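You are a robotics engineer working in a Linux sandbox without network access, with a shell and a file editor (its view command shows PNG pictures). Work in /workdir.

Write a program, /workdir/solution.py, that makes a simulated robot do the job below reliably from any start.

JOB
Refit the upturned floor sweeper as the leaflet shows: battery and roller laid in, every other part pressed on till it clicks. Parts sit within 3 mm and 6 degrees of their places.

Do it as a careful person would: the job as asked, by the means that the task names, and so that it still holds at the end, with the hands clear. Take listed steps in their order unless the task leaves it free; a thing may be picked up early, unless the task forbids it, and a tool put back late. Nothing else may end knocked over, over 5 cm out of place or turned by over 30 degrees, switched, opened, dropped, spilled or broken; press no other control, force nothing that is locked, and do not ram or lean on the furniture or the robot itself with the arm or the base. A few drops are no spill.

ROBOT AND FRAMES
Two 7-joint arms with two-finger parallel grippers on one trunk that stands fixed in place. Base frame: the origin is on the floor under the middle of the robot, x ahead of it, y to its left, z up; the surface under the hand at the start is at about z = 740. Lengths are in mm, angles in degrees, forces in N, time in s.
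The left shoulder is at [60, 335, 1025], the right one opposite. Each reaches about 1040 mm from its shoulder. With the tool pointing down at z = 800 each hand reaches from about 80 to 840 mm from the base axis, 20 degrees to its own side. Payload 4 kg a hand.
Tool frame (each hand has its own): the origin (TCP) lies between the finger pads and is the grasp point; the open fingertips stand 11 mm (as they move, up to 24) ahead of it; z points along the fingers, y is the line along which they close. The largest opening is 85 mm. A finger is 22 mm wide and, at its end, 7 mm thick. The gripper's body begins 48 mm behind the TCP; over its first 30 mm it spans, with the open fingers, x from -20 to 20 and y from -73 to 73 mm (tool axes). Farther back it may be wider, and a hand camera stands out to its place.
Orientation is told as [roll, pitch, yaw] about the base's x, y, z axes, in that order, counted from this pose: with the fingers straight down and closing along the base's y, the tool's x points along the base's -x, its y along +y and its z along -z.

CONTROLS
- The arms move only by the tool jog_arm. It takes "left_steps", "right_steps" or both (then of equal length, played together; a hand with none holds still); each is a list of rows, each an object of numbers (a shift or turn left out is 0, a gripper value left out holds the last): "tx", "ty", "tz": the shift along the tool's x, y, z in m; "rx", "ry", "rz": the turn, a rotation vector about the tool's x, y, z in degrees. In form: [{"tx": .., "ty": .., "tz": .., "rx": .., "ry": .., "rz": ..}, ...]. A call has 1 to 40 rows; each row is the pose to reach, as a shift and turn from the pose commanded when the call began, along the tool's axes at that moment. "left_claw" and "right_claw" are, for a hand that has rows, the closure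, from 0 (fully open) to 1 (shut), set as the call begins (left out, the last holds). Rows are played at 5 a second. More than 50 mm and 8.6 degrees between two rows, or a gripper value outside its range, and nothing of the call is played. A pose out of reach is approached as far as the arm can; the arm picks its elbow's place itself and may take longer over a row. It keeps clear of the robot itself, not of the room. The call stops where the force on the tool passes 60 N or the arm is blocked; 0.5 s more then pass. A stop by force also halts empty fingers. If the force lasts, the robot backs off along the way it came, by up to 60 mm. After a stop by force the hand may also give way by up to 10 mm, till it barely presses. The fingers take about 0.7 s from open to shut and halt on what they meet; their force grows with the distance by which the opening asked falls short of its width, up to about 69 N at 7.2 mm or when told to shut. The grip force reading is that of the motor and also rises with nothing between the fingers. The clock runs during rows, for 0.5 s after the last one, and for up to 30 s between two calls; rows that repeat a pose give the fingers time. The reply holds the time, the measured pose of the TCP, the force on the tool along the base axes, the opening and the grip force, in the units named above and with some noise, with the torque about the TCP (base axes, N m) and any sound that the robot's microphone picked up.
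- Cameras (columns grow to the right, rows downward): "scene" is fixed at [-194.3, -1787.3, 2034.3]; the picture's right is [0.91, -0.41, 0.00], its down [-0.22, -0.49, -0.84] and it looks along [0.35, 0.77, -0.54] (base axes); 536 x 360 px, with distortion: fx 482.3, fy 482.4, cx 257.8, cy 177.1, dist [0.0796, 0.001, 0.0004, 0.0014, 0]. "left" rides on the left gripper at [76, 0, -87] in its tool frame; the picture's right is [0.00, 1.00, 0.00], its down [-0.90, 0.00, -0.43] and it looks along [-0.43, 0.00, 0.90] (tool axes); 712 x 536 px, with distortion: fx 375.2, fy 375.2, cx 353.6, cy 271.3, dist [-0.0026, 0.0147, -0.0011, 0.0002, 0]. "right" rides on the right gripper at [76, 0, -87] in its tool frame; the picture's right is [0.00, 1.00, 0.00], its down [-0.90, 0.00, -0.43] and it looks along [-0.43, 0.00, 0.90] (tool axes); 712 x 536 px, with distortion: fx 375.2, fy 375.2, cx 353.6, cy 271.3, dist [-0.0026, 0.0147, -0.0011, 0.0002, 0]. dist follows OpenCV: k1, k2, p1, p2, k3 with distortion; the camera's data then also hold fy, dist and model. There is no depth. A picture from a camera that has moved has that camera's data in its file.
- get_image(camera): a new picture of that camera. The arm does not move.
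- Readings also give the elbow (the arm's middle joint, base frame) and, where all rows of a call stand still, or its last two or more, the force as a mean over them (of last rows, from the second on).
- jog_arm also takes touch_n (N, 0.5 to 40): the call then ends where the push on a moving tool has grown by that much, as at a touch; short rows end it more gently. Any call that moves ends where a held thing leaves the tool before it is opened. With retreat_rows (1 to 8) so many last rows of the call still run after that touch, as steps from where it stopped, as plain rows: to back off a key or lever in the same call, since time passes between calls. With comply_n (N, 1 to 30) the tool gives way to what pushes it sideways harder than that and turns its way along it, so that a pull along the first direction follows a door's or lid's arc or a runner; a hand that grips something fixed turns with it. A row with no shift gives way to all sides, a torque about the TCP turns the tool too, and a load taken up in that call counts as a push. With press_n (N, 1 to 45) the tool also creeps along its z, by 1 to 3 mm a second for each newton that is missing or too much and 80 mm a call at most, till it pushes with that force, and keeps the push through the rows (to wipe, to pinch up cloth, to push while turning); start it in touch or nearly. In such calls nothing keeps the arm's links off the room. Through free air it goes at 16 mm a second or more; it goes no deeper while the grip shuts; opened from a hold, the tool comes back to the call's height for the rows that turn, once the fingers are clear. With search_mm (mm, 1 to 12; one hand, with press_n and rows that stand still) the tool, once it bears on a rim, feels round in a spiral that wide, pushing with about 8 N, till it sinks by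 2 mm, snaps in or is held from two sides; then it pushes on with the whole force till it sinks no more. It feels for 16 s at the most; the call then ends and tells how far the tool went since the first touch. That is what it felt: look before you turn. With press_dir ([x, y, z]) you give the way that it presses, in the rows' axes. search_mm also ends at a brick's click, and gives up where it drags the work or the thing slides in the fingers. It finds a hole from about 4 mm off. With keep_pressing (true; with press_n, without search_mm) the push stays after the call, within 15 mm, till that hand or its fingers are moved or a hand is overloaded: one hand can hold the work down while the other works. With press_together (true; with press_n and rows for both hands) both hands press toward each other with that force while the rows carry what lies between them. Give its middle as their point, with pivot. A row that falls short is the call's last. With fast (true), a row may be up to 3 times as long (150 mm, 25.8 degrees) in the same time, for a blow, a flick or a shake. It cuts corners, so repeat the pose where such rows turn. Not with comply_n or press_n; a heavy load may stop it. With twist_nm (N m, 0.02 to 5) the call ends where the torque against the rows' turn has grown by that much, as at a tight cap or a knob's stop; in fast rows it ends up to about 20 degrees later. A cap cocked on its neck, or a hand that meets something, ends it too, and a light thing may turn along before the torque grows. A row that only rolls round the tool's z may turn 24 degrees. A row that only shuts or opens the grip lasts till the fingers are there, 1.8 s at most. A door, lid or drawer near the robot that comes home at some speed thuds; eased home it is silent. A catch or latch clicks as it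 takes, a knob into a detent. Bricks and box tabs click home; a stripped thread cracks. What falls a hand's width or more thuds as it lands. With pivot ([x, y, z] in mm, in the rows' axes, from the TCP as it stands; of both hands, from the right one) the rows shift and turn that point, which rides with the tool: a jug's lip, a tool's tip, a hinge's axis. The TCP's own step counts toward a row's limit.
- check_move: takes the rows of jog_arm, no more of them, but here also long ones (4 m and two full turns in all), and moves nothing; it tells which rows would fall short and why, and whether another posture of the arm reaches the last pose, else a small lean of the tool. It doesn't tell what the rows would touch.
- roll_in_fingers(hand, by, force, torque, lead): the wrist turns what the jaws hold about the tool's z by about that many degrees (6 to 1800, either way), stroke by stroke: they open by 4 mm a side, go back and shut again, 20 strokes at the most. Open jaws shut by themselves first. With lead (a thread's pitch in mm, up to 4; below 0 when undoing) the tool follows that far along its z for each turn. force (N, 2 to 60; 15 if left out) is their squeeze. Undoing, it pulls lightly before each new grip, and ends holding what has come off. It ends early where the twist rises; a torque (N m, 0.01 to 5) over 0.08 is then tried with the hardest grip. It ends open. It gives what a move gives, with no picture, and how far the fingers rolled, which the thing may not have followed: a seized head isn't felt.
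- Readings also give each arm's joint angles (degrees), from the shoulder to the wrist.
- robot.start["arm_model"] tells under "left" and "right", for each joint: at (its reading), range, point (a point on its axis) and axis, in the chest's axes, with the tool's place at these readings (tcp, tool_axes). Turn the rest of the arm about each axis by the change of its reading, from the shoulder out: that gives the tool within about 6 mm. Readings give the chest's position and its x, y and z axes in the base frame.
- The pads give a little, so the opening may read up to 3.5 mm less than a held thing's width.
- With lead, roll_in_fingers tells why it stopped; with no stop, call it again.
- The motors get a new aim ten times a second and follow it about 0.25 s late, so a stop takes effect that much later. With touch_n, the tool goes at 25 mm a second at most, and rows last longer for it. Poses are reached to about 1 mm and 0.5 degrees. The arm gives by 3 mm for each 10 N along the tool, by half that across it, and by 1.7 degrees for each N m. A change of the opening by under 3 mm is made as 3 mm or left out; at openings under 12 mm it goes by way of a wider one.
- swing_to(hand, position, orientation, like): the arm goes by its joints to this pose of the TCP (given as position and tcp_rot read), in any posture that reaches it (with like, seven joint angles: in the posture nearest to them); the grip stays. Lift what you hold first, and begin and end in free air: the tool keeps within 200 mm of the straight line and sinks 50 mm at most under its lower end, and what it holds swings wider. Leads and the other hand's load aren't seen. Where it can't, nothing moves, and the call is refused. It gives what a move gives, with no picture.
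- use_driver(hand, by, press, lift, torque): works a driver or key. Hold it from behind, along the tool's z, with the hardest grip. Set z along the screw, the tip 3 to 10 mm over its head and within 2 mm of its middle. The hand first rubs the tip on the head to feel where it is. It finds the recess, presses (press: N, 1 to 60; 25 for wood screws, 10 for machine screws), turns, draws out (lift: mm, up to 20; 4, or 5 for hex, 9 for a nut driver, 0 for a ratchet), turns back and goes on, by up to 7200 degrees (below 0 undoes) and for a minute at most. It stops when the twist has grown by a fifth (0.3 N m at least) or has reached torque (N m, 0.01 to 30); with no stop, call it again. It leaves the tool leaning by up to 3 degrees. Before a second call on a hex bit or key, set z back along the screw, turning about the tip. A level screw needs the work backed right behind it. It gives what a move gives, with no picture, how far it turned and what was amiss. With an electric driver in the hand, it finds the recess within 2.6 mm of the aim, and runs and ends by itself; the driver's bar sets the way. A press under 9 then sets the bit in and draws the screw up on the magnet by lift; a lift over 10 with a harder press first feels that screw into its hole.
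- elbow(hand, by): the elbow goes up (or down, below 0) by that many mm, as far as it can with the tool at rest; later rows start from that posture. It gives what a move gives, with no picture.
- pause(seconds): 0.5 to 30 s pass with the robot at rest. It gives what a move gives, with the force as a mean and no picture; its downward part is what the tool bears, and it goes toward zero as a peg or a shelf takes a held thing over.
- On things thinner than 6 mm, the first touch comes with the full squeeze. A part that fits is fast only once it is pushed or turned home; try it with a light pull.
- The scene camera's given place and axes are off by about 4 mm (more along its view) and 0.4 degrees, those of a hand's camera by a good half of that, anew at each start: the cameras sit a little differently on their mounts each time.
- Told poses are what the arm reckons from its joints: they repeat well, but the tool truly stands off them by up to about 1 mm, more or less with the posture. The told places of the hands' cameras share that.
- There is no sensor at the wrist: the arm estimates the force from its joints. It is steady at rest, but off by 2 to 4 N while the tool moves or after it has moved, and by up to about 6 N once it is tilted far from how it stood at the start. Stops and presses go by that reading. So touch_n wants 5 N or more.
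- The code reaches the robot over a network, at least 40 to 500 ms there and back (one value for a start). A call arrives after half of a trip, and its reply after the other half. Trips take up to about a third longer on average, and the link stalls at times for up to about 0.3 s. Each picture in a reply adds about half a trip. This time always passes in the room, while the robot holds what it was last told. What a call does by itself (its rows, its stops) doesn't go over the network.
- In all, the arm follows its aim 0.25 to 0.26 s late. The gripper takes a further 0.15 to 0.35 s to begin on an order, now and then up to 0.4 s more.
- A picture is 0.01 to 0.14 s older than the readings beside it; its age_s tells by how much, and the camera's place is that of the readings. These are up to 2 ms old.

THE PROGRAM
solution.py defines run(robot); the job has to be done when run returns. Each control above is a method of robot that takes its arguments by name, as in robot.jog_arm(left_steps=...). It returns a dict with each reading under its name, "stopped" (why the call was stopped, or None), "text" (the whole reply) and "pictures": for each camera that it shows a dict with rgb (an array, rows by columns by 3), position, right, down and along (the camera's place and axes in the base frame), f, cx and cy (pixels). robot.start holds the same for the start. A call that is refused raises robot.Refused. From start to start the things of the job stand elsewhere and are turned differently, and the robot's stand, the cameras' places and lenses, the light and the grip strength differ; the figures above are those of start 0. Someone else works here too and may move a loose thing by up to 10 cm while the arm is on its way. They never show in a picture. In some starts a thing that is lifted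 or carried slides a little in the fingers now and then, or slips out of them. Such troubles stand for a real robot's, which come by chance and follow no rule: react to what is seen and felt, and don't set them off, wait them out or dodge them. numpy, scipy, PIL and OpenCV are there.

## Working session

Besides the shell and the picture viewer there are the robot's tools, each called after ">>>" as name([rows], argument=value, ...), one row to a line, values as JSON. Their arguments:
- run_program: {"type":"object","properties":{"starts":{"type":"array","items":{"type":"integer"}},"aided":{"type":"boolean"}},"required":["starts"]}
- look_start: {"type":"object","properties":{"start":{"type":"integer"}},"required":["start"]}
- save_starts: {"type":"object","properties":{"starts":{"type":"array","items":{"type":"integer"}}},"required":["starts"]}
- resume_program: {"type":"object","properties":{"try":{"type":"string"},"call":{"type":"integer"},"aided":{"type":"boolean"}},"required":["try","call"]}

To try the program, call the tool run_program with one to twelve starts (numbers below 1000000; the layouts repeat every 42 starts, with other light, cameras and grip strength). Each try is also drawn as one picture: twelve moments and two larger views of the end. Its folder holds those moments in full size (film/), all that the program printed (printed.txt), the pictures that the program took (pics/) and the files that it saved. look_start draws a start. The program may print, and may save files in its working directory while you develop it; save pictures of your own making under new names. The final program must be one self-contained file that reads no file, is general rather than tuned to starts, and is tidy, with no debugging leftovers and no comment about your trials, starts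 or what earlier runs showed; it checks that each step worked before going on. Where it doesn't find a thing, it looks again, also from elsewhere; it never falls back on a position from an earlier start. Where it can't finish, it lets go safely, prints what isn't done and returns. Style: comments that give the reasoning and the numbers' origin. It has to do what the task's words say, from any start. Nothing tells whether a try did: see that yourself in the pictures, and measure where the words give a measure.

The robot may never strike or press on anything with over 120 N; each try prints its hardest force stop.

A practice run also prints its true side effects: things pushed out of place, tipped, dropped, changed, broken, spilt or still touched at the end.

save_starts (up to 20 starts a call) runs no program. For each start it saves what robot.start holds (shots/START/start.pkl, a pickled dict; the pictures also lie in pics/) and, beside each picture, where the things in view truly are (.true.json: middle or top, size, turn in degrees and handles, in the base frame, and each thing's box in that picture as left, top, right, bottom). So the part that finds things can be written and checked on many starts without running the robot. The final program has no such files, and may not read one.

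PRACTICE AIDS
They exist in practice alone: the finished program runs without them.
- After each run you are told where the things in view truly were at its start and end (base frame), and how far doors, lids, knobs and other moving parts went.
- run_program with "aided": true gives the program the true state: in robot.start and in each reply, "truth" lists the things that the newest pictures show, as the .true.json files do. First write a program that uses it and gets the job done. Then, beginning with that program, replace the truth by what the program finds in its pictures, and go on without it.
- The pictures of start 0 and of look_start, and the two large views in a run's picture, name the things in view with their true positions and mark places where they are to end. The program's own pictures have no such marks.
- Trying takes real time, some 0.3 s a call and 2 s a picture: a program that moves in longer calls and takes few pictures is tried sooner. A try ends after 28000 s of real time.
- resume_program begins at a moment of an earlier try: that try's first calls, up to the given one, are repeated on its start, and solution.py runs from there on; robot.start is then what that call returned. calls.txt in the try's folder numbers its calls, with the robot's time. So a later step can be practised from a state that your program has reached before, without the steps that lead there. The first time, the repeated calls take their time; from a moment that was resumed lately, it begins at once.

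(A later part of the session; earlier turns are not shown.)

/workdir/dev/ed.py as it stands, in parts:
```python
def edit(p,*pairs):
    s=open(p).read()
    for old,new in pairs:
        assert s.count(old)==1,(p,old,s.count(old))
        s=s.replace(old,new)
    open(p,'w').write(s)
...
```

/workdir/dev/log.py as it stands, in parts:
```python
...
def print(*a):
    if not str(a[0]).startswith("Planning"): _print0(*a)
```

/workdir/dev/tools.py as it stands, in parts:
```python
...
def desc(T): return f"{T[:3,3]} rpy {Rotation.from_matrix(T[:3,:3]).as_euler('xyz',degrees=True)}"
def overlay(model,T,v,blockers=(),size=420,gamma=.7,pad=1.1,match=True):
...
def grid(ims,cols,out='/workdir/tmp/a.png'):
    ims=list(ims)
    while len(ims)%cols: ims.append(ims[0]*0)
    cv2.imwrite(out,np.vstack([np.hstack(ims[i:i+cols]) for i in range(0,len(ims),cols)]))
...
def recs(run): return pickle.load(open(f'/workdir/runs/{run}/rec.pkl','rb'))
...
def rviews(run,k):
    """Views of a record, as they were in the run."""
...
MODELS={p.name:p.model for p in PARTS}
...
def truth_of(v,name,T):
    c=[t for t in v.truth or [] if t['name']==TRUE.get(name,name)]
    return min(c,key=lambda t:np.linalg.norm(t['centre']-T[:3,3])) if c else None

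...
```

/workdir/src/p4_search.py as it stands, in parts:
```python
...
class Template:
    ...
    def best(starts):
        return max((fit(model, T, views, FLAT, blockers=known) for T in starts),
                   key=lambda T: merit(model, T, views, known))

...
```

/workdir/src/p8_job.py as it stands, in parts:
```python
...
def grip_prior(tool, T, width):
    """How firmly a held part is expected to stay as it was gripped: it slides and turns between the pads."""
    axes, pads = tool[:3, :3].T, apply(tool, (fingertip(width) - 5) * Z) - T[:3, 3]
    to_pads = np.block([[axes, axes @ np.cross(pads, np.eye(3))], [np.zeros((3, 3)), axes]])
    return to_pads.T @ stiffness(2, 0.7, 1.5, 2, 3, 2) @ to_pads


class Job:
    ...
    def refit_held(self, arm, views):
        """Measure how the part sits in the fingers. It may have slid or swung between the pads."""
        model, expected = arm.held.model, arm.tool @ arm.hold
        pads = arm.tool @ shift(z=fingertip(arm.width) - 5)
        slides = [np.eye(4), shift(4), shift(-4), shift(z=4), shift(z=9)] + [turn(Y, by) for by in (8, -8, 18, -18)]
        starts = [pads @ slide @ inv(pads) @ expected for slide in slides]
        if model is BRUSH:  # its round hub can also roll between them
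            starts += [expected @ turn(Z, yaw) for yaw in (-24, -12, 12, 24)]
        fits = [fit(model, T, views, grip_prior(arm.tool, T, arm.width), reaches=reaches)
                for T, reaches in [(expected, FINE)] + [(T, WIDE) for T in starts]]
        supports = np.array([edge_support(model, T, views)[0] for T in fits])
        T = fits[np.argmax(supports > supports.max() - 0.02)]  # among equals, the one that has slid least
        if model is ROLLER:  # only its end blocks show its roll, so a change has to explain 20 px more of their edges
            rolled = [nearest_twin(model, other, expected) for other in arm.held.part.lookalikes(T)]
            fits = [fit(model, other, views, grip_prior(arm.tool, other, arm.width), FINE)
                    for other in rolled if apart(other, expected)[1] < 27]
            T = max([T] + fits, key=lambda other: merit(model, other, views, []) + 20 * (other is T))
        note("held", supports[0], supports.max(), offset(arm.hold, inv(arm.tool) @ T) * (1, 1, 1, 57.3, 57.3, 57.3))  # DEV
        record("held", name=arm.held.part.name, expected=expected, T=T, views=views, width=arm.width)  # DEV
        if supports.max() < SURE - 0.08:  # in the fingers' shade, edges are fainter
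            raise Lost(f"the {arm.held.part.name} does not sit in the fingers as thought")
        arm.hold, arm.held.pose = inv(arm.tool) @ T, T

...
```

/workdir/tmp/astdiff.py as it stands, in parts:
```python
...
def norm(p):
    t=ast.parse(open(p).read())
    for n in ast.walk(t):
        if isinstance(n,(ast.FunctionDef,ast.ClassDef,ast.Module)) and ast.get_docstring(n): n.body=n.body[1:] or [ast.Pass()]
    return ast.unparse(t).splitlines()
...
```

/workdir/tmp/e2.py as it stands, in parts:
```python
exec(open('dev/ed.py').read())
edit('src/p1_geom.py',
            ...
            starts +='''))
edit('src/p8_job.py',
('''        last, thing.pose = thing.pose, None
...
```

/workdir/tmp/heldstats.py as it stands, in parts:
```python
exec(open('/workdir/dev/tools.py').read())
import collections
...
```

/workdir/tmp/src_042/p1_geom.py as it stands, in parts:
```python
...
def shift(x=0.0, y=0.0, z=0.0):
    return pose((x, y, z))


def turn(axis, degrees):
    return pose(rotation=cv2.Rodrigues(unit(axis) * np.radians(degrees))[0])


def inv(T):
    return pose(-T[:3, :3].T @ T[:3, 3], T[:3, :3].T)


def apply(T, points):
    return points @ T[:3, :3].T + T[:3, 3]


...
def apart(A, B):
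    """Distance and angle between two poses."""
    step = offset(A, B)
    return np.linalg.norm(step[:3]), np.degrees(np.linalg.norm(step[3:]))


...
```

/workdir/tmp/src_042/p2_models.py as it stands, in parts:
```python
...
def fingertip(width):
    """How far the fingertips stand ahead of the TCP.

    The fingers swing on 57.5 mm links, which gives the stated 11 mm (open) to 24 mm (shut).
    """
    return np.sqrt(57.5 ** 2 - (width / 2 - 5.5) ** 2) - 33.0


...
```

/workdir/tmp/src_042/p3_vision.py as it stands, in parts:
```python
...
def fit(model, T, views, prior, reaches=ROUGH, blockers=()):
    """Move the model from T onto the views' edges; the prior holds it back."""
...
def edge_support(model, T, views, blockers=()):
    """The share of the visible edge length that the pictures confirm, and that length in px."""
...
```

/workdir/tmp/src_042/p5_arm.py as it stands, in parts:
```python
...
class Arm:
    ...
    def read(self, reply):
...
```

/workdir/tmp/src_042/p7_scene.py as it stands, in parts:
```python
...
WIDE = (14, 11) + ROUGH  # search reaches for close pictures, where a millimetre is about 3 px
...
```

```bash
cd /workdir && cat > tmp/heldwide.py <<'EOF'
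exec(open('/workdir/dev/tools.py').read())
ims=[]
for run,n in (('034_start157',144),('034_start157',180),('039_start231',245),('046_start163',160),('047_start312',160),('047_start327',170)):
    k=[k for kind,m,k in recs(run) if kind=='held' and m==n][0]
    V=rviews(run,k); model=MODELS[k['name']]; tool=V[0].tool; E=k['expected']; w=k['width']
    pads=tool@shift(z=fingertip(w)-5); res=[]
    for x in (-8,0,8):
        for z in (-8,0,8,16):
            for by in (-36,-24,-12,0,12,24,36):
                T=pads@shift(x,0,z)@turn(Y,by)@inv(pads)@E
                T=fit(model,T,V,grip_prior(tool,T,w),reaches=WIDE); res.append((edge_support(model,T,V)[0],x,z,by,T))
    res.sort(key=lambda r:-r[0]); best=res[0][4]
    rel=inv(pads)@best@inv(E)@pads
    print(run,n,k['name'],'best %.2f'%res[0][0],'slide',desc(rel),'hits',[r[1:4] for r in res if r[0]>res[0][0]-0.03])
    tr=truth_of(V[0],k['name'],best); print('   truth',tr and tr['centre'],'best mid',apply(best,model.middle),'expected mid',apply(E,model.middle))
    ims+=[overlay(model,T,v,size=250,pad=1.3) for v in V[:2] for T in (E,best)]
grid(ims,4)
EOF
OMP_NUM_THREADS=1 python tmp/heldwide.py
```

```text
034_start157 144 drive unit best 0.70 slide [ 8.86 -0.03  8.24] rpy [-1.32  7.39 -0.93] hits [(8, 8, 12), (8, 16, 12), (0, 16, 12), (8, 0, 0), (8, 0, 24), (8, 0, 12), (0, 8, 12), (8, 8, 0), (0, 0, 24), (8, 8, -12), (8, 16, 0), (0, 8, 24), (8, -8, 12)]
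   truth [591.0, -152.0, 857.0] best mid [ 590.24 -152.51  856.49] expected mid [ 576.07 -151.81  858.75]
034_start157 180 drive unit best 0.72 slide [-14.04   1.77  12.57] rpy [-5.22 -0.69 -0.5 ] hits [(-8, 8, 0), (-8, 8, -12), (-8, 0, 0), (-8, 0, -12), (-8, 16, -24)]
   truth [564.0, 72.0, 849.0] best mid [563.19  71.3  848.7 ] expected mid [577.41  74.41 861.22]
039_start231 245 ball castor best 0.78 slide [-2.99 -0.2  -0.33] rpy [ 1.45 29.9   0.69] hits [(0, 0, 24), (0, 0, 36), (-8, 0, 24), (-8, 8, 24), (0, -8, 24), (-8, 0, 36), (-8, 8, 36), (-8, 8, 12)]
   truth [706.0, -26.0, 836.0] best mid [706.37 -25.88 835.85] expected mid [705.86 -24.5  838.27]
046_start163 160 drive unit best 0.66 slide [16.83 -0.68  8.12] rpy [-2.82 -5.33 -1.11] hits [(8, 0, 12), (8, 8, 0), (8, 16, 0), (8, 8, 12)]
   truth [557.0, 79.0, 862.0] best mid [557.13  78.84 861.39] expected mid [540.2   78.53 860.16]
047_start312 160 drive unit best 0.64 slide [15.11  0.66 11.09] rpy [ 0.68 -3.14  0.1 ] hits [(8, 8, 0), (8, 0, 12), (8, 16, 0), (8, 8, 12), (8, 16, 12)]
   truth [633.0, -200.0, 857.0] best mid [ 632.36 -199.58  856.29] expected mid [ 614.74 -199.06  858.37]
047_start327 170 drive unit best 0.70 slide [15.68  0.14 12.16] rpy [-0.42 -5.6  -0.29] hits [(8, 16, 0), (8, 8, 12), (8, 0, 12), (8, 8, 0), (8, 16, 12)]
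   truth [592.0, 142.0, 859.0] best mid [591.51 142.33 857.95] expected mid [573.65 141.97 860.65]
```

```bash
cd /workdir && cat > tmp/heldnew.py <<'EOF'
exec(open('/workdir/dev/tools.py').read())
part=int(sys.argv[1]); t0=time.time(); cnt=0
runs=[f.split('/')[1] for f in sorted(glob.glob('runs/0[34]*/rec.pkl')) if int(f[5:8]) in (34,39,46,47)][part::2]
extra=[shift(12,0,9),shift(-12,0,9),turn(Y,30),turn(Y,-30)]
for run in runs:
    for kind,n,k in recs(run):
        if kind!='held': continue
        V=rviews(run,k); model=MODELS[k['name']]; tool=V[0].tool; E=k['expected']; w=k['width']
        pads=tool@shift(z=fingertip(w)-5); old=edge_support(model,k['T'],V)[0]; cnt+=1
        fits=[fit(model,T,V,grip_prior(tool,T,w),reaches=WIDE) for T in (pads@s@inv(pads)@E for s in extra)]
        sup=[edge_support(model,T,V)[0] for T in fits]; T=fits[int(np.argmax(sup))]
        if max(sup)>old+0.02:
            tr=truth_of(V[0],k['name'],T); err=lambda T: tr and round(float(np.linalg.norm(apply(T,model.middle)-tr['centre'])),1)
            print(run,n,k['name'],'old %.2f new %.2f'%(old,max(sup)),'apart',np.round(apart(T,k['T']),1),'err old',err(k['T']),'new',err(T),flush=True)
print(cnt,time.time()-t0)
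EOF
(OMP_NUM_THREADS=1 python tmp/heldnew.py 0 > tmp/hn0.txt 2>&1 &) ; OMP_NUM_THREADS=1 timeout 560 python tmp/heldnew.py 1 > tmp/hn1.txt 2>&1; sleep 10; cat tmp/hn0.txt tmp/hn1.txt
```

```text
034_start157 144 drive unit old 0.48 new 0.70 apart [3.4 0.5] err old 4.4 new 1.0
034_start157 180 drive unit old 0.32 new 0.72 apart [23.5  5.2] err old 20.7 new 1.1
047_start312 160 drive unit old 0.41 new 0.64 apart [19.4  1.1] err old 20.2 new 1.0
278 40.301530599594116
039_start231 245 ball castor old 0.41 new 0.78 apart [ 6.8 24.5] err old 6.9 new 0.4
046_start163 160 drive unit old 0.42 new 0.65 apart [16.9  1.5] err old 16.7 new 0.5
046_start163 163 drive unit old 0.47 new 0.64 apart [15.8  1.8] err old 16.1 new 0.6
046_start163 166 drive unit old 0.44 new 0.65 apart [16.7  1.3] err old 16.5 new 0.8
046_start163 173 drive unit old 0.46 new 0.66 apart [16.2  0.9] err old 16.1 new 1.1
046_start163 183 drive unit old 0.45 new 0.66 apart [17.   1.9] err old 17.6 new 1.5
046_start163 186 drive unit old 0.43 new 0.65 apart [15.1  4.4] err old 17.4 new 0.6
046_start163 189 drive unit old 0.43 new 0.66 apart [13.7  6.5] err old 17.0 new 0.8
046_start163 192 drive unit old 0.42 new 0.68 apart [15.5  0.8] err old 14.9 new 1.0
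047_start327 170 drive unit old 0.42 new 0.69 apart [17.9  2.3] err old 17.0 new 0.9
047_start327 173 drive unit old 0.49 new 0.69 apart [15.8  0.5] err old 16.8 new 1.4
047_start327 176 drive unit old 0.47 new 0.71 apart [13.8  3.4] err old 16.8 new 1.6
047_start327 179 drive unit old 0.44 new 0.72 apart [14.9  0.8] err old 15.7 new 1.0
047_start327 182 drive unit old 0.47 new 0.71 apart [13.8  3.4] err old 15.9 new 1.1
047_start327 190 drive unit old 0.43 new 0.72 apart [12.6  5.6] err old 16.3 new 1.3
047_start327 193 drive unit old 0.46 new 0.71 apart [14.1  0.7] err old 15.0 new 1.6
289 42.111841678619385
```

```bash
cd /workdir && python - <<'EOF'
exec(open('dev/ed.py').read())
edit('src/p8_job.py',("""        slides = [np.eye(4), shift(4), shift(-4), shift(z=4), shift(z=9)] + [turn(Y, by) for by in (8, -8, 18, -18)]
        starts = [pads @ slide @ inv(pads) @ expected for slide in slides]
""","""        # A fit reaches about 4 mm, so these guesses span all that leaves the part between the 22 mm wide pads.
        moves = [shift(x, 0, z) for x, z in ((0, 0), (4, 0), (-4, 0), (0, 4), (0, 9), (12, 9), (-12, 9))]
        moves += [turn(Y, by) for by in (8, -8, 18, -18, 30, -30)]
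        starts = [pads @ move @ inv(pads) @ expected for move in moves]
"""))
EOF
dev/build.sh; dev/sh.sh 047_start296 24 36 170; dev/sh.sh 047_start296 196 262 170 | grep -v "IMG\|# sweeper"
```

```text
2138 solution.py
24 IMG
25 r n16 p=[539.7,-330.2,1039.9] r=[0.1,0.1,180.0] F=[-0.2,0.0,0.1] w=85.2 j=[1,24,2,77,-1,79,1]
26 IMG
# found None 0.80 <[581.0,259.3,740.0] [0.0,0.0,-90.0]>
# found None 0.80 <[590.4,-315.2,740.0] [0.0,0.0,-93.1]>
# found None 0.69 <[886.6,-135.8,740.0] [0.0,0.0,84.4]>
# found roller guard 0.84 <[547.4,-375.0,759.5] [-0.2,-0.1,-3.1]>
# found roller 0.79 <[489.0,479.1,756.8] [-11.8,-0.1,173.8]>
# found side brush 0.81 <[581.1,224.0,757.0] [1.3,0.7,149.9]>
# found side brush 0.80 <[592.8,-275.3,758.6] [0.1,-0.1,146.9]>
# found battery 0.77 <[683.9,224.0,757.5] [-0.6,-0.5,-90.3]>
# found drive unit 0.80 <[487.8,-269.6,758.0] [0.0,-0.0,177.0]>
# found drive unit 0.79 <[455.9,234.0,778.0] [-13.2,-89.7,-45.2]>
# found battery cover 0.78 <[694.8,-280.7,759.0] [-1.1,0.5,86.7]>
# found ball castor 0.63 <[799.4,327.8,759.2] [-145.6,30.4,98.2]> 0.14 <[555.7,147.0,748.7] [9.3,-7.4,14.3]>
# state battery [246.4,-10.5,0.7,3.3] False
# route battery left 30.00 <[684.4,224.4,809.2] [0.4,-0.6,179.8]> <[644.6,-18.8,768.0] [0.0,0.0,-93.5]>
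27 r n16 p=[380.7,-479.6,1080.1] r=[-0.2,0.0,-89.9] F=[-0.4,0.0,0.6] w=85.2 j=[-29,6,-4,94,0,80,115]
28 l n19 p=[685.2,224.6,859.4] r=[0.4,-0.8,179.7] F=[-1.6,0.1,0.1] w=85.2 j=[13,54,9,55,-8,72,-5]
29 IMG
# refit battery 0.84 <[683.7,225.4,757.4] [0.3,0.2,-90.1]> [1.4,1.1]
30 l n5 claw=0.41 p=[681.5,225.7,839.1] r=[-0.1,0.7,179.7] F=[0.4,-1.6,0.3] w=50.4 j=[13,54,9,60,-8,66,-5]
31 l n8 touch_n=10 p=[683.0,224.9,809.0] r=[0.0,0.2,-179.8] F=[-1.4,-0.4,0.9] w=50.4 j=[13,56,8,61,-8,64,-5]
32 l n1 claw=1.00 p=[683.6,224.6,808.4] r=[-0.3,0.1,-179.7] F=[-1.0,-0.4,-0.2] w=0.0 j=[13,56,9,60,-8,64,-5]
33 l n1 claw=0.41 p=[683.6,224.6,808.4] r=[-0.3,0.1,-179.7] F=[-0.9,-0.2,-0.3] w=50.0 j=[13,56,9,60,-8,64,-5]
# TROUBLE the fingers did not close on the battery as planned
34 l n1 claw=0.31 p=[683.6,224.6,808.4] r=[-0.3,0.1,-179.7] F=[-1.0,-0.1,-0.1] w=58.8 j=[13,56,9,60,-8,64,-5]
35 l n3 p=[683.5,224.4,844.6] r=[-0.3,0.2,-179.7] F=[-1.6,-0.2,0.7] w=58.8 j=[13,54,9,58,-7,68,-6]
36 l n5 claw=0.00 p=[682.9,224.4,864.2] r=[-0.3,0.1,-179.7] F=[-0.9,-0.2,1.3] w=84.8 j=[13,53,9,57,-7,70,-6]
196 l n22 p=[762.0,436.0,799.8] r=[0.3,59.9,-119.0] F=[0.0,-1.2,-1.1] w=60.4 j=[31,71,38,76,44,35,-118]
197 l n6 touch_n=8 p=[762.2,435.9,791.3] r=[0.4,60.0,-118.9] F=[-1.5,-2.2,2.8] w=60.4 j=[31,72,38,75,44,35,-118]
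# down [0.3,-2.3,-3.8]
198 l n1 claw=0.18 p=[762.2,435.9,791.3] r=[0.4,59.9,-119.0] F=[-0.5,-1.7,-1.1] w=69.6 j=[31,72,38,75,44,35,-118]
199 l n3 p=[746.9,410.1,806.0] r=[0.4,60.0,-118.9] F=[0.1,-1.2,-1.3] w=69.6 j=[35,70,38,78,44,36,-119]
200 l n5 claw=0.00 p=[746.7,409.6,825.9] r=[0.4,60.0,-119.0] F=[-0.6,-0.7,-2.2] w=85.2 j=[35,67,38,78,44,37,-117]
# state drive unit [393.9,7.8,90.2,25.8] False
# route drive unit left 20.00 <[738.7,466.2,793.9] [0.0,-60.2,-29.2]> <[591.5,97.8,775.0] [0.0,0.0,-93.4]>
201 l n40 p=[712.2,480.8,825.9] r=[0.2,-60.3,-29.2] F=[-1.4,0.3,-0.8] w=85.2 j=[-64,74,-56,93,-38,10,-63]
# refit drive unit 0.61 <[797.3,434.0,782.3] [90.1,-0.1,-120.0]> [1.2,0.7]
203 l n5 claw=0.53 p=[716.9,480.0,809.3] r=[-0.5,-60.0,-29.6] F=[-1.2,0.3,-0.7] w=40.0 j=[-63,75,-54,91,-38,12,-63]
204 l n8 touch_n=10 p=[740.2,467.0,793.3] r=[-0.5,-59.9,-29.6] F=[-1.0,-0.1,0.2] w=40.0 j=[-60,78,-54,88,-38,11,-63]
205 l n1 claw=1.00 p=[740.5,466.1,793.6] r=[-0.4,-60.0,-29.7] F=[-2.9,-2.1,0.8] w=18.0 j=[-60,78,-54,88,-38,10,-63]
206 l n40 p=[581.1,98.7,897.1] r=[0.2,30.1,176.4] F=[-1.2,0.5,-0.1] w=18.0 j=[29,30,-3,106,42,22,-64]
207 l n1 p=[580.6,98.5,894.4] r=[0.2,30.1,176.4] F=[-0.7,0.0,-1.2] w=18.0 j=[29,30,-2,106,42,22,-64]
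208 r n26 p=[618.1,-81.1,980.5] r=[-54.9,0.2,170.2] F=[-1.0,-3.0,-1.1] w=85.2 j=[-9,40,-14,88,-57,56,25]
# held 0.64 0.64 [0.4,-0.3,-1.8,0.3,-0.3,0.2]
# error [-1.8,0.3,-16.6,-0.3,0.1,0.2]
211 l n5 p=[578.9,99.0,878.1] r=[0.2,30.0,177.0] F=[-0.8,0.9,-0.4] w=18.0 j=[32,32,1,107,44,19,-67]
# miss [1.3,-0.7,0.0]
212 l n2 p=[579.1,99.0,878.3] r=[0.2,30.0,177.0] F=[-0.8,0.8,-0.4] w=18.0 j=[32,32,1,107,44,19,-67]
# miss [1.1,-0.7,-0.0]
213 l n2 p=[580.3,98.1,877.5] r=[0.2,30.0,177.0] F=[-1.1,0.4,0.1] w=18.0 j=[32,32,1,107,44,19,-67]
# miss [-0.1,0.2,0.0]
214 l n14 touch_n=8 p=[579.4,98.6,869.4] r=[0.2,30.0,177.0] F=[-1.4,1.5,-0.9] w=18.0 j=[33,32,2,108,45,18,-68] STOP row 5 (left hand): TOUCH
# down [0.6,-0.5,-30.2]
215 l n2 p=[580.6,97.6,878.2] r=[0.3,30.1,177.0] F=[-1.7,-0.4,-0.5] w=18.0 j=[32,32,1,107,44,19,-67]
216 l n1 p=[580.4,97.8,877.7] r=[0.2,30.0,177.0] F=[-1.8,-0.3,-0.6] w=18.0 j=[32,32,1,107,44,19,-67]
# held 0.65 0.66 [-0.3,-0.1,0.1,0.2,-0.1,-0.3]
# error [-1.1,1.1,-0.1,-0.4,-0.1,-0.7]
219 l n2 p=[579.7,100.1,877.3] r=[0.7,30.2,176.3] F=[-1.0,-0.3,-2.2] w=18.0 j=[31,31,0,108,44,18,-66]
# miss [0.5,-1.2,0.0]
220 l n2 p=[580.1,98.9,877.7] r=[0.7,30.1,176.4] F=[-1.8,0.3,-0.7] w=18.0 j=[31,32,0,108,44,18,-66]
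# miss [0.2,0.0,0.0]
221 l n14 touch_n=8 p=[579.3,99.2,839.7] r=[0.6,30.2,176.3] F=[-2.7,0.3,0.7] w=18.0 j=[37,36,9,110,47,10,-72]
# down [0.7,-0.6,-0.6]
222 l n1 claw=0.68 p=[579.1,99.4,838.5] r=[0.6,30.2,176.3] F=[-0.8,0.1,0.0] w=27.2 j=[37,36,9,110,47,10,-72]
223 l n3 p=[562.2,101.6,869.3] r=[0.6,30.2,176.3] F=[-1.0,1.3,0.3] w=27.2 j=[36,31,6,112,45,14,-70]
224 l n5 claw=0.00 p=[562.1,101.0,889.1] r=[0.6,30.3,176.4] F=[-0.6,-0.3,0.0] w=85.2 j=[33,29,2,110,43,18,-66]
227 r n26 p=[379.0,-479.3,1079.8] r=[0.0,0.1,-90.0] F=[-0.1,0.8,0.1] w=85.2 j=[-33,6,-8,94,1,80,114]
# refit drive unit 0.75 <[591.8,98.3,776.3] [0.5,0.5,86.4]> [1.5,0.3]
# state drive unit [1.1,1.2,0.3,0.0] False
228 l n9 p=[589.7,97.4,889.8] r=[-0.1,-0.2,179.8] F=[-0.2,-1.3,1.2] w=85.2 j=[12,46,-23,69,17,68,-35]
230 l n5 claw=1.00 p=[591.4,98.1,870.3] r=[-0.2,0.2,-179.8] F=[-1.3,-1.1,0.1] w=0.0 j=[13,47,-22,71,18,65,-36]
231 l n6 touch_n=8 p=[591.1,98.8,860.1] r=[-0.3,0.1,-179.8] F=[-1.3,-0.1,2.4] w=0.0 j=[13,48,-21,72,18,64,-36] STOP row 6 (left hand): TOUCH
232 l n8 press_n=45 p=[590.9,98.6,858.5] r=[-0.2,0.8,-179.8] F=[-15.1,6.7,44.8] w=0.0 j=[13,48,-21,72,18,62,-36] {'heard': 'snap'}
233 l n5 press_n=4 p=[591.0,98.7,858.8] r=[-0.2,0.2,-179.8] F=[-2.4,0.2,3.9] w=0.0 j=[13,48,-21,72,18,63,-36]
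234 l n3 p=[591.3,98.3,892.2] r=[-0.2,0.2,-179.8] F=[-1.2,-1.3,0.4] w=0.0 j=[13,46,-21,69,17,68,-35]
235 l n5 claw=0.00 p=[590.9,98.1,911.8] r=[-0.2,0.3,-179.7] F=[-0.8,-0.2,0.6] w=85.2 j=[13,45,-22,68,16,70,-34]
# refit drive unit 0.74 <[591.6,98.6,775.0] [-0.1,-0.2,-93.6]> [0.9,0.1]
# state drive unit [0.9,0.0,0.0,0.1] True
# state ball castor [363.0,-50.8,135.5,0.0] False
# route ball castor left 34 <[786.6,316.8,768.3] [2.0,45.5,-135.2]> <[650.0,459.5,752.0] [0.0,-45.0,90.0]>
237 l n18 p=[766.5,300.7,808.6] r=[1.6,45.6,-135.3] F=[-1.8,0.0,-0.8] w=85.2 j=[31,59,24,80,44,29,-102]
# refit ball castor 0.69 <[798.5,327.4,759.3] [-150.4,34.3,88.7]> [1.6,8.0]
239 l n5 claw=0.36 p=[773.7,296.7,788.5] r=[-5.9,46.2,-136.6] F=[-0.4,-0.7,0.8] w=54.4 j=[30,65,22,69,40,41,-98]
240 l n7 touch_n=10 p=[786.7,313.6,768.5] r=[-6.2,45.7,-136.8] F=[-1.3,-1.3,-0.6] w=54.4 j=[28,67,21,66,40,40,-97]
241 l n1 claw=1.00 p=[786.6,313.7,768.5] r=[-6.2,45.7,-136.8] F=[-1.4,-1.1,-0.6] w=34.0 j=[28,67,21,66,40,40,-97]
242 l n24 p=[650.1,468.6,779.0] r=[0.0,-45.1,-90.0] F=[-0.5,-0.6,1.1] w=34.0 j=[-41,79,-36,40,-5,86,-63]
243 l n6 touch_n=8 p=[650.8,468.7,768.9] r=[0.2,-45.3,-90.2] F=[-2.3,-0.3,6.7] w=34.0 j=[-41,80,-36,39,-5,86,-62]
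# down [-0.8,0.2,-3.5]
244 l n1 claw=0.49 p=[650.8,468.7,768.9] r=[0.2,-45.4,-90.2] F=[-0.4,-0.7,0.7] w=43.2 j=[-41,80,-36,39,-5,86,-62]
245 l n3 p=[649.7,493.5,789.7] r=[0.1,-44.8,-90.0] F=[0.0,-1.6,0.2] w=43.2 j=[-41,80,-35,34,-5,92,-62]
246 l n5 claw=0.00 p=[649.4,493.8,810.0] r=[0.0,-44.9,-89.9] F=[0.0,-0.8,0.4] w=85.2 j=[-41,78,-35,34,-5,93,-63]
# state ball castor [484.7,-58.4,44.7,0.0] False
# route ball castor left 34 <[650.8,444.5,774.6] [-0.2,-29.7,90.0]> <[706.2,-22.2,810.0] [0.0,0.0,-93.5]>
247 l n32 p=[650.9,434.7,855.2] r=[-0.1,-0.1,111.8] F=[-0.8,-0.4,1.2] w=85.2 j=[-32,59,-52,66,45,74,52]
248 l n12 p=[650.8,427.2,819.2] r=[0.1,-29.7,89.9] F=[-0.9,-0.2,0.3] w=85.2 j=[-14,61,-41,71,66,79,50]
# refit ball castor 0.62 <[651.5,460.0,749.9] [-32.0,28.8,-151.4]> [1.9,8.6]
250 l n5 claw=0.36 p=[646.1,432.8,801.4] r=[-1.0,-27.0,82.1] F=[-0.1,-0.5,0.3] w=54.4 j=[-18,59,-42,80,69,71,53]
251 l n8 touch_n=10 p=[649.3,446.8,773.4] r=[-1.0,-27.0,82.1] F=[-0.6,0.1,-0.1] w=54.4 j=[-18,62,-40,79,71,68,52]
252 l n1 claw=1.00 p=[649.2,446.7,773.7] r=[-1.0,-27.0,82.4] F=[-0.8,-0.4,0.9] w=33.6 j=[-18,62,-40,79,71,68,52]
253 l n19 p=[705.9,-16.8,861.2] r=[0.0,14.9,101.4] F=[-1.1,-0.1,1.7] w=33.6 j=[10,71,-58,36,44,77,40]
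254 r n28 p=[564.9,-245.3,991.1] r=[-24.1,-20.7,112.4] F=[-1.4,-0.2,-1.4] w=85.2 j=[-7,22,1,98,-38,54,-43]
255 r n10 p=[618.3,-175.1,966.0] r=[-0.1,-39.9,60.2] F=[-1.5,0.1,-1.5] w=85.2 j=[0,30,4,97,-54,47,-81]
# held 0.70 0.70 [0.4,-0.2,-1.7,-3.2,-0.3,-1.1]
# error [-1.9,0.7,-8.1,0.2,-3.5,-0.2]
258 l n3 p=[702.3,-15.2,852.4] r=[-3.5,15.2,100.4] F=[-2.1,-0.5,2.6] w=33.6 j=[8,69,-57,45,46,70,36]
# held 0.70 0.70 [-0.1,0.1,0.1,-0.6,-0.1,-0.1]
# error [0.3,-0.8,0.6,0.1,-0.8,0.0]
261 l n2 p=[702.0,-16.4,853.5] r=[-4.3,15.4,100.2] F=[-0.6,-0.9,2.5] w=33.6 j=[8,69,-57,46,47,68,35]
# miss [1.0,-0.4,-0.0]
262 l n2 p=[703.4,-16.8,853.2] r=[-4.3,15.4,100.2] F=[-1.1,-0.2,0.7] w=33.2 j=[8,69,-57,46,46,69,36]
```

```bash
cd /workdir && mkdir -p tmp/src_047 && cp src/*.py tmp/src_047/ && cat src/p1_geom.py src/p2_models.py
```

```text
# ----------------------------------------------------------------------------
# Geometry: poses, convex solids, and models that can be fitted to pictures.
# ----------------------------------------------------------------------------
X, Y, Z = np.eye(3)
DOWN = np.diag([-1.0, 1.0, -1.0, 1.0])  # the tool at roll = pitch = yaw = 0
RANDOM = np.random.default_rng(0)  # for sampling surfaces and for the search's guesses


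def unit(v):
    v = np.asarray(v, float)
    return v / np.maximum(np.linalg.norm(v, axis=-1, keepdims=True), 1e-12)


def pose(position=(0, 0, 0), rotation=np.eye(3)):
    T = np.eye(4)
    T[:3, :3], T[:3, 3] = rotation, position
    return T


def shift(x=0.0, y=0.0, z=0.0):
    return pose((x, y, z))


def turn(axis, degrees):
    return pose(rotation=cv2.Rodrigues(unit(axis) * np.radians(degrees))[0])


def inv(T):
    return pose(-T[:3, :3].T @ T[:3, 3], T[:3, :3].T)


def apply(T, points):
    return points @ T[:3, :3].T + T[:3, 3]


def nudged(T, step):
    """T moved by step[:3] and turned about its own origin by step[3:] (radians)."""
    return pose(T[:3, 3] + step[:3], cv2.Rodrigues(np.array(step[3:], float))[0] @ T[:3, :3])


def offset(A, B):
    """The step that takes A to B, in the form that nudged() takes."""
    return np.r_[B[:3, 3] - A[:3, 3], Rotation.from_matrix(B[:3, :3] @ A[:3, :3].T).as_rotvec()]


def apart(A, B):
    """Distance and angle between two poses."""
    step = offset(A, B)
    return np.linalg.norm(step[:3]), np.degrees(np.linalg.norm(step[3:]))


def angle(a, b):
    return np.degrees(np.arccos(np.clip(unit(a) @ unit(b), -1, 1)))


def heading(v):
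    return np.degrees(np.arctan2(v[1], v[0]))


def wrap(degrees):
    return (degrees + 180) % 360 - 180


def swing(a, b):
    """The shortest turn that takes direction a to direction b."""
    axis = np.cross(a, b)
    if np.linalg.norm(axis) < 1e-9:
        axis = np.cross(a, X if abs(unit(a)[0]) < 0.9 else Y)
    return turn(axis, angle(a, b))


def box(x, y, z, foot=0.0, head=0.0):
    """Corners of a box. x and y are half sizes or ranges; foot and head are its chamfers."""
    (x0, x1), (y0, y1) = ((-v, v) if np.isscalar(v) else v for v in (x, y))
    levels = ((z[0], foot), (z[0] + foot, 0), (z[1] - head, 0), (z[1], head))
    return np.array([(a, b, h) for h, c in levels for a in (x0 + c, x1 - c) for b in (y0 + c, y1 - c)])


def lathe(profile, sides=32):
    """Corners of a body turned about z from (radius, height) pairs."""
    a = np.arange(sides) * 2 * np.pi / sides
    return np.array([(r * np.cos(t), r * np.sin(t), h) for r, h in profile for t in a])


def circle(x, y, radius):
    return lathe([(radius, 0)], int(np.clip(2.5 * radius, 16, 180))) + (x, y, 0)


def rectangle(x, y, half_x, half_y):
    return np.array([(x + a * half_x, y + b * half_y, 0) for a, b in ((-1, -1), (1, -1), (1, 1), (-1, 1))])


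def along_edge(a, b, spacing):
    n = max(1, round(np.linalg.norm(b - a) / spacing))
    return a + (b - a) * ((np.arange(n) + 0.5) / n)[:, None], (b - a) / n


class Solid:
    """A union of convex pieces, each given by its corners."""

    def __init__(self, pieces):
        self.hulls = [ConvexHull(corners) for corners in pieces]
        planes = [np.unique(h.equations.round(5), axis=0) for h in self.hulls]
        self.first = np.cumsum([0] + [len(p) for p in planes[:-1]])
        self.normals, self.offsets = np.vstack(planes)[:, :3], np.vstack(planes)[:, 3]
        self.corners = np.vstack([h.points[h.vertices] for h in self.hulls])

    def piece_distances(self, points):
        return np.maximum.reduceat(points @ self.normals.T + self.offsets, self.first, axis=1)

    def distance(self, points):
        """Signed distance; off a corner it errs on the near side."""
        return self.piece_distances(points).min(1)

    def hides(self, points, eye, grow=-0.2):
        """Which of the points' sight lines to the eye pass through the solid."""
        near = points @ self.normals.T + (self.offsets - grow)
        far = self.normals @ eye + (self.offsets - grow)
        cut = near / np.where(near == far, 1e-9, near - far)
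        enter = np.where(near > 0, np.where(far > 0, 2.0, cut), 0.0)
        leave = np.where((near <= 0) & (far > 0), cut, 1.0)
        return (np.maximum.reduceat(enter, self.first, axis=1)
                < np.minimum.reduceat(leave, self.first, axis=1)).any(1)


class Model(Solid):
    """A solid with coloured pieces and the edges that a camera can see on it.

    Twins are the turns that leave its shape as it is. Lines are closed outlines drawn on its top.
    A peg is the length under its origin that can stand in a hole. Its edges are sampled as points
    with a step along the edge, its faces as patches with a normal and a colour. A piece with no
    colour is a tuft of bristles: it shows in pictures, but gives way to whatever it meets.
    """

    def __init__(self, pieces, twins, lines=(), peg=0.0, spacing=3.0, edges=True):
        super().__init__([corners for _, corners in pieces])
        self.twins, self.peg = twins, peg
        self.colours = sorted({colour for colour, _ in pieces if colour})
        self.middle = apply(np.mean(twins, 0), (self.corners.min(0) + self.corners.max(0)) / 2)
        self.radius = np.linalg.norm(self.corners - self.middle, axis=1).max()
        firm = Solid([corners for colour, corners in pieces if colour])
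        self.corners = firm.corners
        samples, patches = [], []
        for index, ((colour, _), hull) in enumerate(zip(pieces, self.hulls)):
            normals = hull.equations[:, :3]
            for face, corners in enumerate(hull.simplices):
                for k, other in enumerate(hull.neighbors[face]):
                    if edges and other > face and normals[face] @ normals[other] < 0.9999:
                        points, step = along_edge(*hull.points[np.delete(corners, k)], spacing)
                        samples += [(p, step, normals[face], normals[other], index) for p in points]
            triangles = hull.points[hull.simplices]
            area = np.linalg.norm(np.cross(*(triangles[:, 1:] - triangles[:, :1]).swapaxes(0, 1)), axis=1) / 2
            for face in RANDOM.choice(len(area), int(area.sum() / spacing ** 2 / 2) + 1, p=area / area.sum()):
                patches.append((RANDOM.dirichlet([1, 1, 1]) @ triangles[face], normals[face], colour))
        for line in lines:
            for a, b in zip(line, np.roll(line, -1, 0)):
                points, step = along_edge(a, b, spacing)
                samples += [(p, step, Z, Z, -1) for p in points]
        points, steps, side_a, side_b, owner = map(np.array, zip(*samples))
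        # A bend of over 50 degrees shows as a line; a gentler one only as an outline.
        sharp = (np.einsum("ij,ij->i", side_a, side_b) < 0.64) | (owner < 0)
        # No edge shows where it is buried in another piece or where a face runs on flush past it.
        buried, flush = True, False
        for a, b in ((side_a, side_b), (side_b, side_a)):
            onward = unit(b - a * np.einsum("ij,ij->i", a, b)[:, None])
            buried &= self.distance(points - 0.3 * onward + 0.3 * a) < 0
            flush |= ((self.distance(points + 0.6 * onward - 0.1 * a) < 0)
                      & (self.distance(points + 0.6 * onward + 0.1 * a) > 0) & sharp)
        keep = (owner < 0) | ~(buried | flush)
        self.points, self.steps, self.sharp = points[keep], steps[keep], sharp[keep]
        self.side_a, self.side_b = side_a[keep], side_b[keep]
        points, normals, colours = map(np.array, zip(*patches))
        keep = (self.distance(points + 0.3 * normals) > 0.1) & (colours != "")
        self.patches, self.patch_normals, self.patch_colours = points[keep], normals[keep], colours[keep]
        self.surface = np.vstack([self.points[firm.distance(self.points) < 0.1], self.patches, self.corners])

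    def seen_edges(self, eye):
        """Indices of the edge samples that show from the eye (in the model's frame)."""
        sight = eye - self.points
        a, b = (np.einsum("ij,ij->i", side, sight) > 0 for side in (self.side_a, self.side_b))
        index = np.flatnonzero((a != b) | (a & self.sharp))
        return index[~self.hides(self.points[index], eye)]

    def seen_patches(self, eye):
        sight = unit(eye - self.patches)
        index = np.flatnonzero(np.einsum("ij,ij->i", self.patch_normals, sight) > 0.3)
        return index[~self.hides(self.patches[index], eye)]


# ----------------------------------------------------------------------------
# The things of the job, as measured in close pictures from several sides.
# ----------------------------------------------------------------------------
def rounded_slab(x, half_y, z, radius):
    """Corners of a slab that spans the range x, with its upright edges rounded."""
    arc = np.radians(np.arange(0, 91, 30))
    return np.array([(end + sx * radius * (np.cos(a) - 1), sy * (half_y + radius * (np.sin(a) - 1)), h)
                     for end, sx in zip(x, (-1, 1)) for sy in (-1, 1) for a in arc for h in z])


def stem(radius, length):
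    return lathe([(radius, 0), (radius, 3 - length), (radius - 1.4, -length)], 16)


def tuft(k):
    """The two pieces of a side brush's k-th arm, which rises by 7 degrees."""
    T = turn(Z, 90 + 120 * k) @ shift(z=5.5) @ turn(Y, 83)
    return [("teal", apply(T, lathe([(2, 11), (2, 25.5)], 12))),
            ("", apply(T, lathe([(1.3, 25.5), (4, 46)], 12) * (0.5, 1, 1)))]


def wedge(ridge):
    """The room that the standing leaflet takes up, with its top edge at y = ridge."""
    return np.array([(x, y, z) for x in (-210, 210) for y, z in ((-99, 0), (96, 0), (ridge, 262))])


def turns(count, axis=Z):
    return [turn(axis, 360 * k / count) for k in range(count)]


ALONG_X = turn(Y, 90)
AXLE = shift(z=33) @ ALONG_X  # of a drive unit's wheel

BATTERY = Model([("blue", box(36, 19, (0, 26), 2.5)), ("white", box(15, 4, (26, 35.5)))], turns(2))
COVER = Model([("grey", box(36, 19, (-6, 0), 2.0)), ("grey", box(43, 25, (0, 3), 0.8, 0.8)),
               ("grey", box(19, 5.7, (2, 12.8), head=0.8))], turns(2), peg=6)
ROLLER = Model([("orange", apply(ALONG_X, lathe([(16.7, -69), (16.7, 69)], 24))),
                ("grey", box((69, 79), 14, (-8, 8))), ("grey", box((-79, -69), 14, (-8, 8)))],
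               [a @ b for a in turns(2) for b in turns(2, X)])
GUARD = Model([("teal", apply(T, corners)) for T in turns(2) for corners in (
    box(71, (18.5, 28.5), (0, 9)),
    np.vstack([rounded_slab((75, 85), 28.5, (0, 9), 4), box((71, 75), 28.5, (0, 9))]),
    stem(3, 7) + (55, 24.5, 0))], turns(2), peg=7)
DRIVE = Model([("grey", box(21, 43, (0, 35), 3.0)),
               ("grey", apply(AXLE, lathe([(26, -9.5), (28, -7.5), (28, 7.5), (26, 9.5)]))),
               ("grey", apply(AXLE, lathe([(18.5, -10), (18.5, 10)])))], turns(2))
CASTOR = Model([("grey", lathe([(17, 0), (17, 11.5)])),
                ("white", lathe([(13 * np.cos(a), 11 + 13 * np.sin(a))
                                 for a in np.radians([0, 18, 36, 54, 71, 88])], 20)),
                ("grey", stem(4, 14))], turns(24), [circle(0, 0, 13.1) + 11.5 * Z], peg=14, spacing=2.0)
BRUSH = Model([("teal", lathe([(12.7, 0), (12.7, 12)])), ("grey", stem(4, 10))] + tuft(0) + tuft(1) + tuft(2),
              turns(3), peg=10, spacing=2.0)

# The sweeper's frame lies in the middle of its upturned floor, with y toward the castor.
SWEEPER_RADIUS, SWEEPER_HEIGHT = 150.0, 70.0
TROUGH = np.array([(sx * x, -14 + sx * y, 0) for sx in (1, -1)
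                   for x, y in ((70.5, -20), (70.5, -14.5), (79.5, -14.5), (79.5, 14.5), (70.5, 14.5), (70.5, 20))])
WELLS = [(rectangle(0, 60, 36.5, 19.5), 42), (rectangle(0, -14, 79.5, 14.5), 16), (rectangle(0, -14, 70.5, 20), 29),
         (rectangle(113, 0, 21.5, 43.5), 35), (rectangle(-113, 0, 21.5, 43.5), 35)]  # outline, depth


class Sweeper(Model):
    hollows = Solid([np.vstack([outline + 3 * Z, outline - depth * Z]) for outline, depth in WELLS])

    def hides(self, points, eye, grow=-0.2):
        """What lies in a well shows through its mouth."""
        mouth = points + (eye - points) * (points[:, 2:] / (points[:, 2:] - eye[2])).clip(0)
        shows = (self.hollows.distance(points) < 1) & (self.hollows.distance(mouth) < 0.3)
        return super().hides(points, eye, grow) & ~shows


SWEEPER = Sweeper(
    [("white", lathe([(SWEEPER_RADIUS, 0), (SWEEPER_RADIUS, -SWEEPER_HEIGHT)], 48))], turns(1),
    [circle(0, 0, SWEEPER_RADIUS), circle(0, 121, 4.5), rectangle(0, 60, 36.5, 19.5), TROUGH,
     rectangle(0, -92, 52, 27.5), circle(55, 10.5, 3.5), circle(-55, -38.5, 3.5)]
    + [line for s in (-1, 1) for line in (
        rectangle(113 * s, 0, 21.5, 43.5), rectangle(42 * s, 120, 9, 6), rectangle(122 * s, 66, 4, 7),
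        circle(90 * s, 88, 11), circle(90 * s, 88, 7.5), circle(90 * s, 88, 4.5),
        circle(60 * s, 45, 3), circle(122 * s, -60, 3), circle(85 * s, -100, 3))],
    spacing=4.0, edges=False)
BOARD = Model([("wood", rounded_slab((-100, 100), 145, (0, 18), 10))], turns(2), spacing=8.0)
LEAFLET = Model([("white", wedge(44))], turns(1), spacing=8.0)  # a page that leans back on a leg
TABLE = 740.0  # the stated height of the work surface


# ----------------------------------------------------------------------------
# The hand, in the tool's frame, measured with the other hand's camera.
# ----------------------------------------------------------------------------
OPENING = 85.0  # the stated largest opening


def fingertip(width):
    """How far the fingertips stand ahead of the TCP.

    The fingers swing on 57.5 mm links, which gives the stated 11 mm (open) to 24 mm (shut).
    """
    return np.sqrt(57.5 ** 2 - (width / 2 - 5.5) ** 2) - 33.0


def finger_pieces(width):
    """Each finger's pad (22 mm wide and 7 thick, as stated), the pad's holder and its three links."""
    w, tip = width / 2, fingertip(width)
    knuckle = np.array([(58 + 6 * w / 42.5, -64 - 23 * w / 42.5)])  # the outer link's upper end

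    def link(half_x, ends, thick):
        return np.array([(x, y + dy, z + dz) for x in (-half_x, half_x) for y, z in ends
                         for dy in (-thick, thick) for dz in (-thick, thick)])

    one = [box(11, (w, w + 7), (tip - 38, tip)),
           box(8, (w + 7, w + 13), (tip - 38, tip - 6)),
           link(14, [(w + 7, tip - 45), (w + 23, tip - 50)], 7),
           link(14, [(w + 23, tip - 50), knuckle[0]], 7),
           link(19, [(w + 8, tip - 47), (13, -80)], 6)]
    return [corners * (1, side, 1) for side in (1, -1) for corners in one]


HAND_PIECES = [np.vstack([box(20, 22, (-100, -48)), box(20, 42, (-100, -80))]),  # palm
               lathe([(39, -100), (39, -240)], 12),                              # gripper body and wrist
               box((-57, -33), 19, (-125, -82)),                                 # box on its back
               np.vstack([box((62, 97), 15, (-118, -84)), box((35, 40), 8, (-130, -115))]),  # hand camera
               box((35, 80), 48, (-176, -134)),                                  # the wrist's own camera
               lathe([(52, -240), (52, -355)], 12)]


@functools.cache
def hand_solid(width, pieces=len(HAND_PIECES)):
    return Solid(finger_pieces(width) + HAND_PIECES[:pieces])
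```

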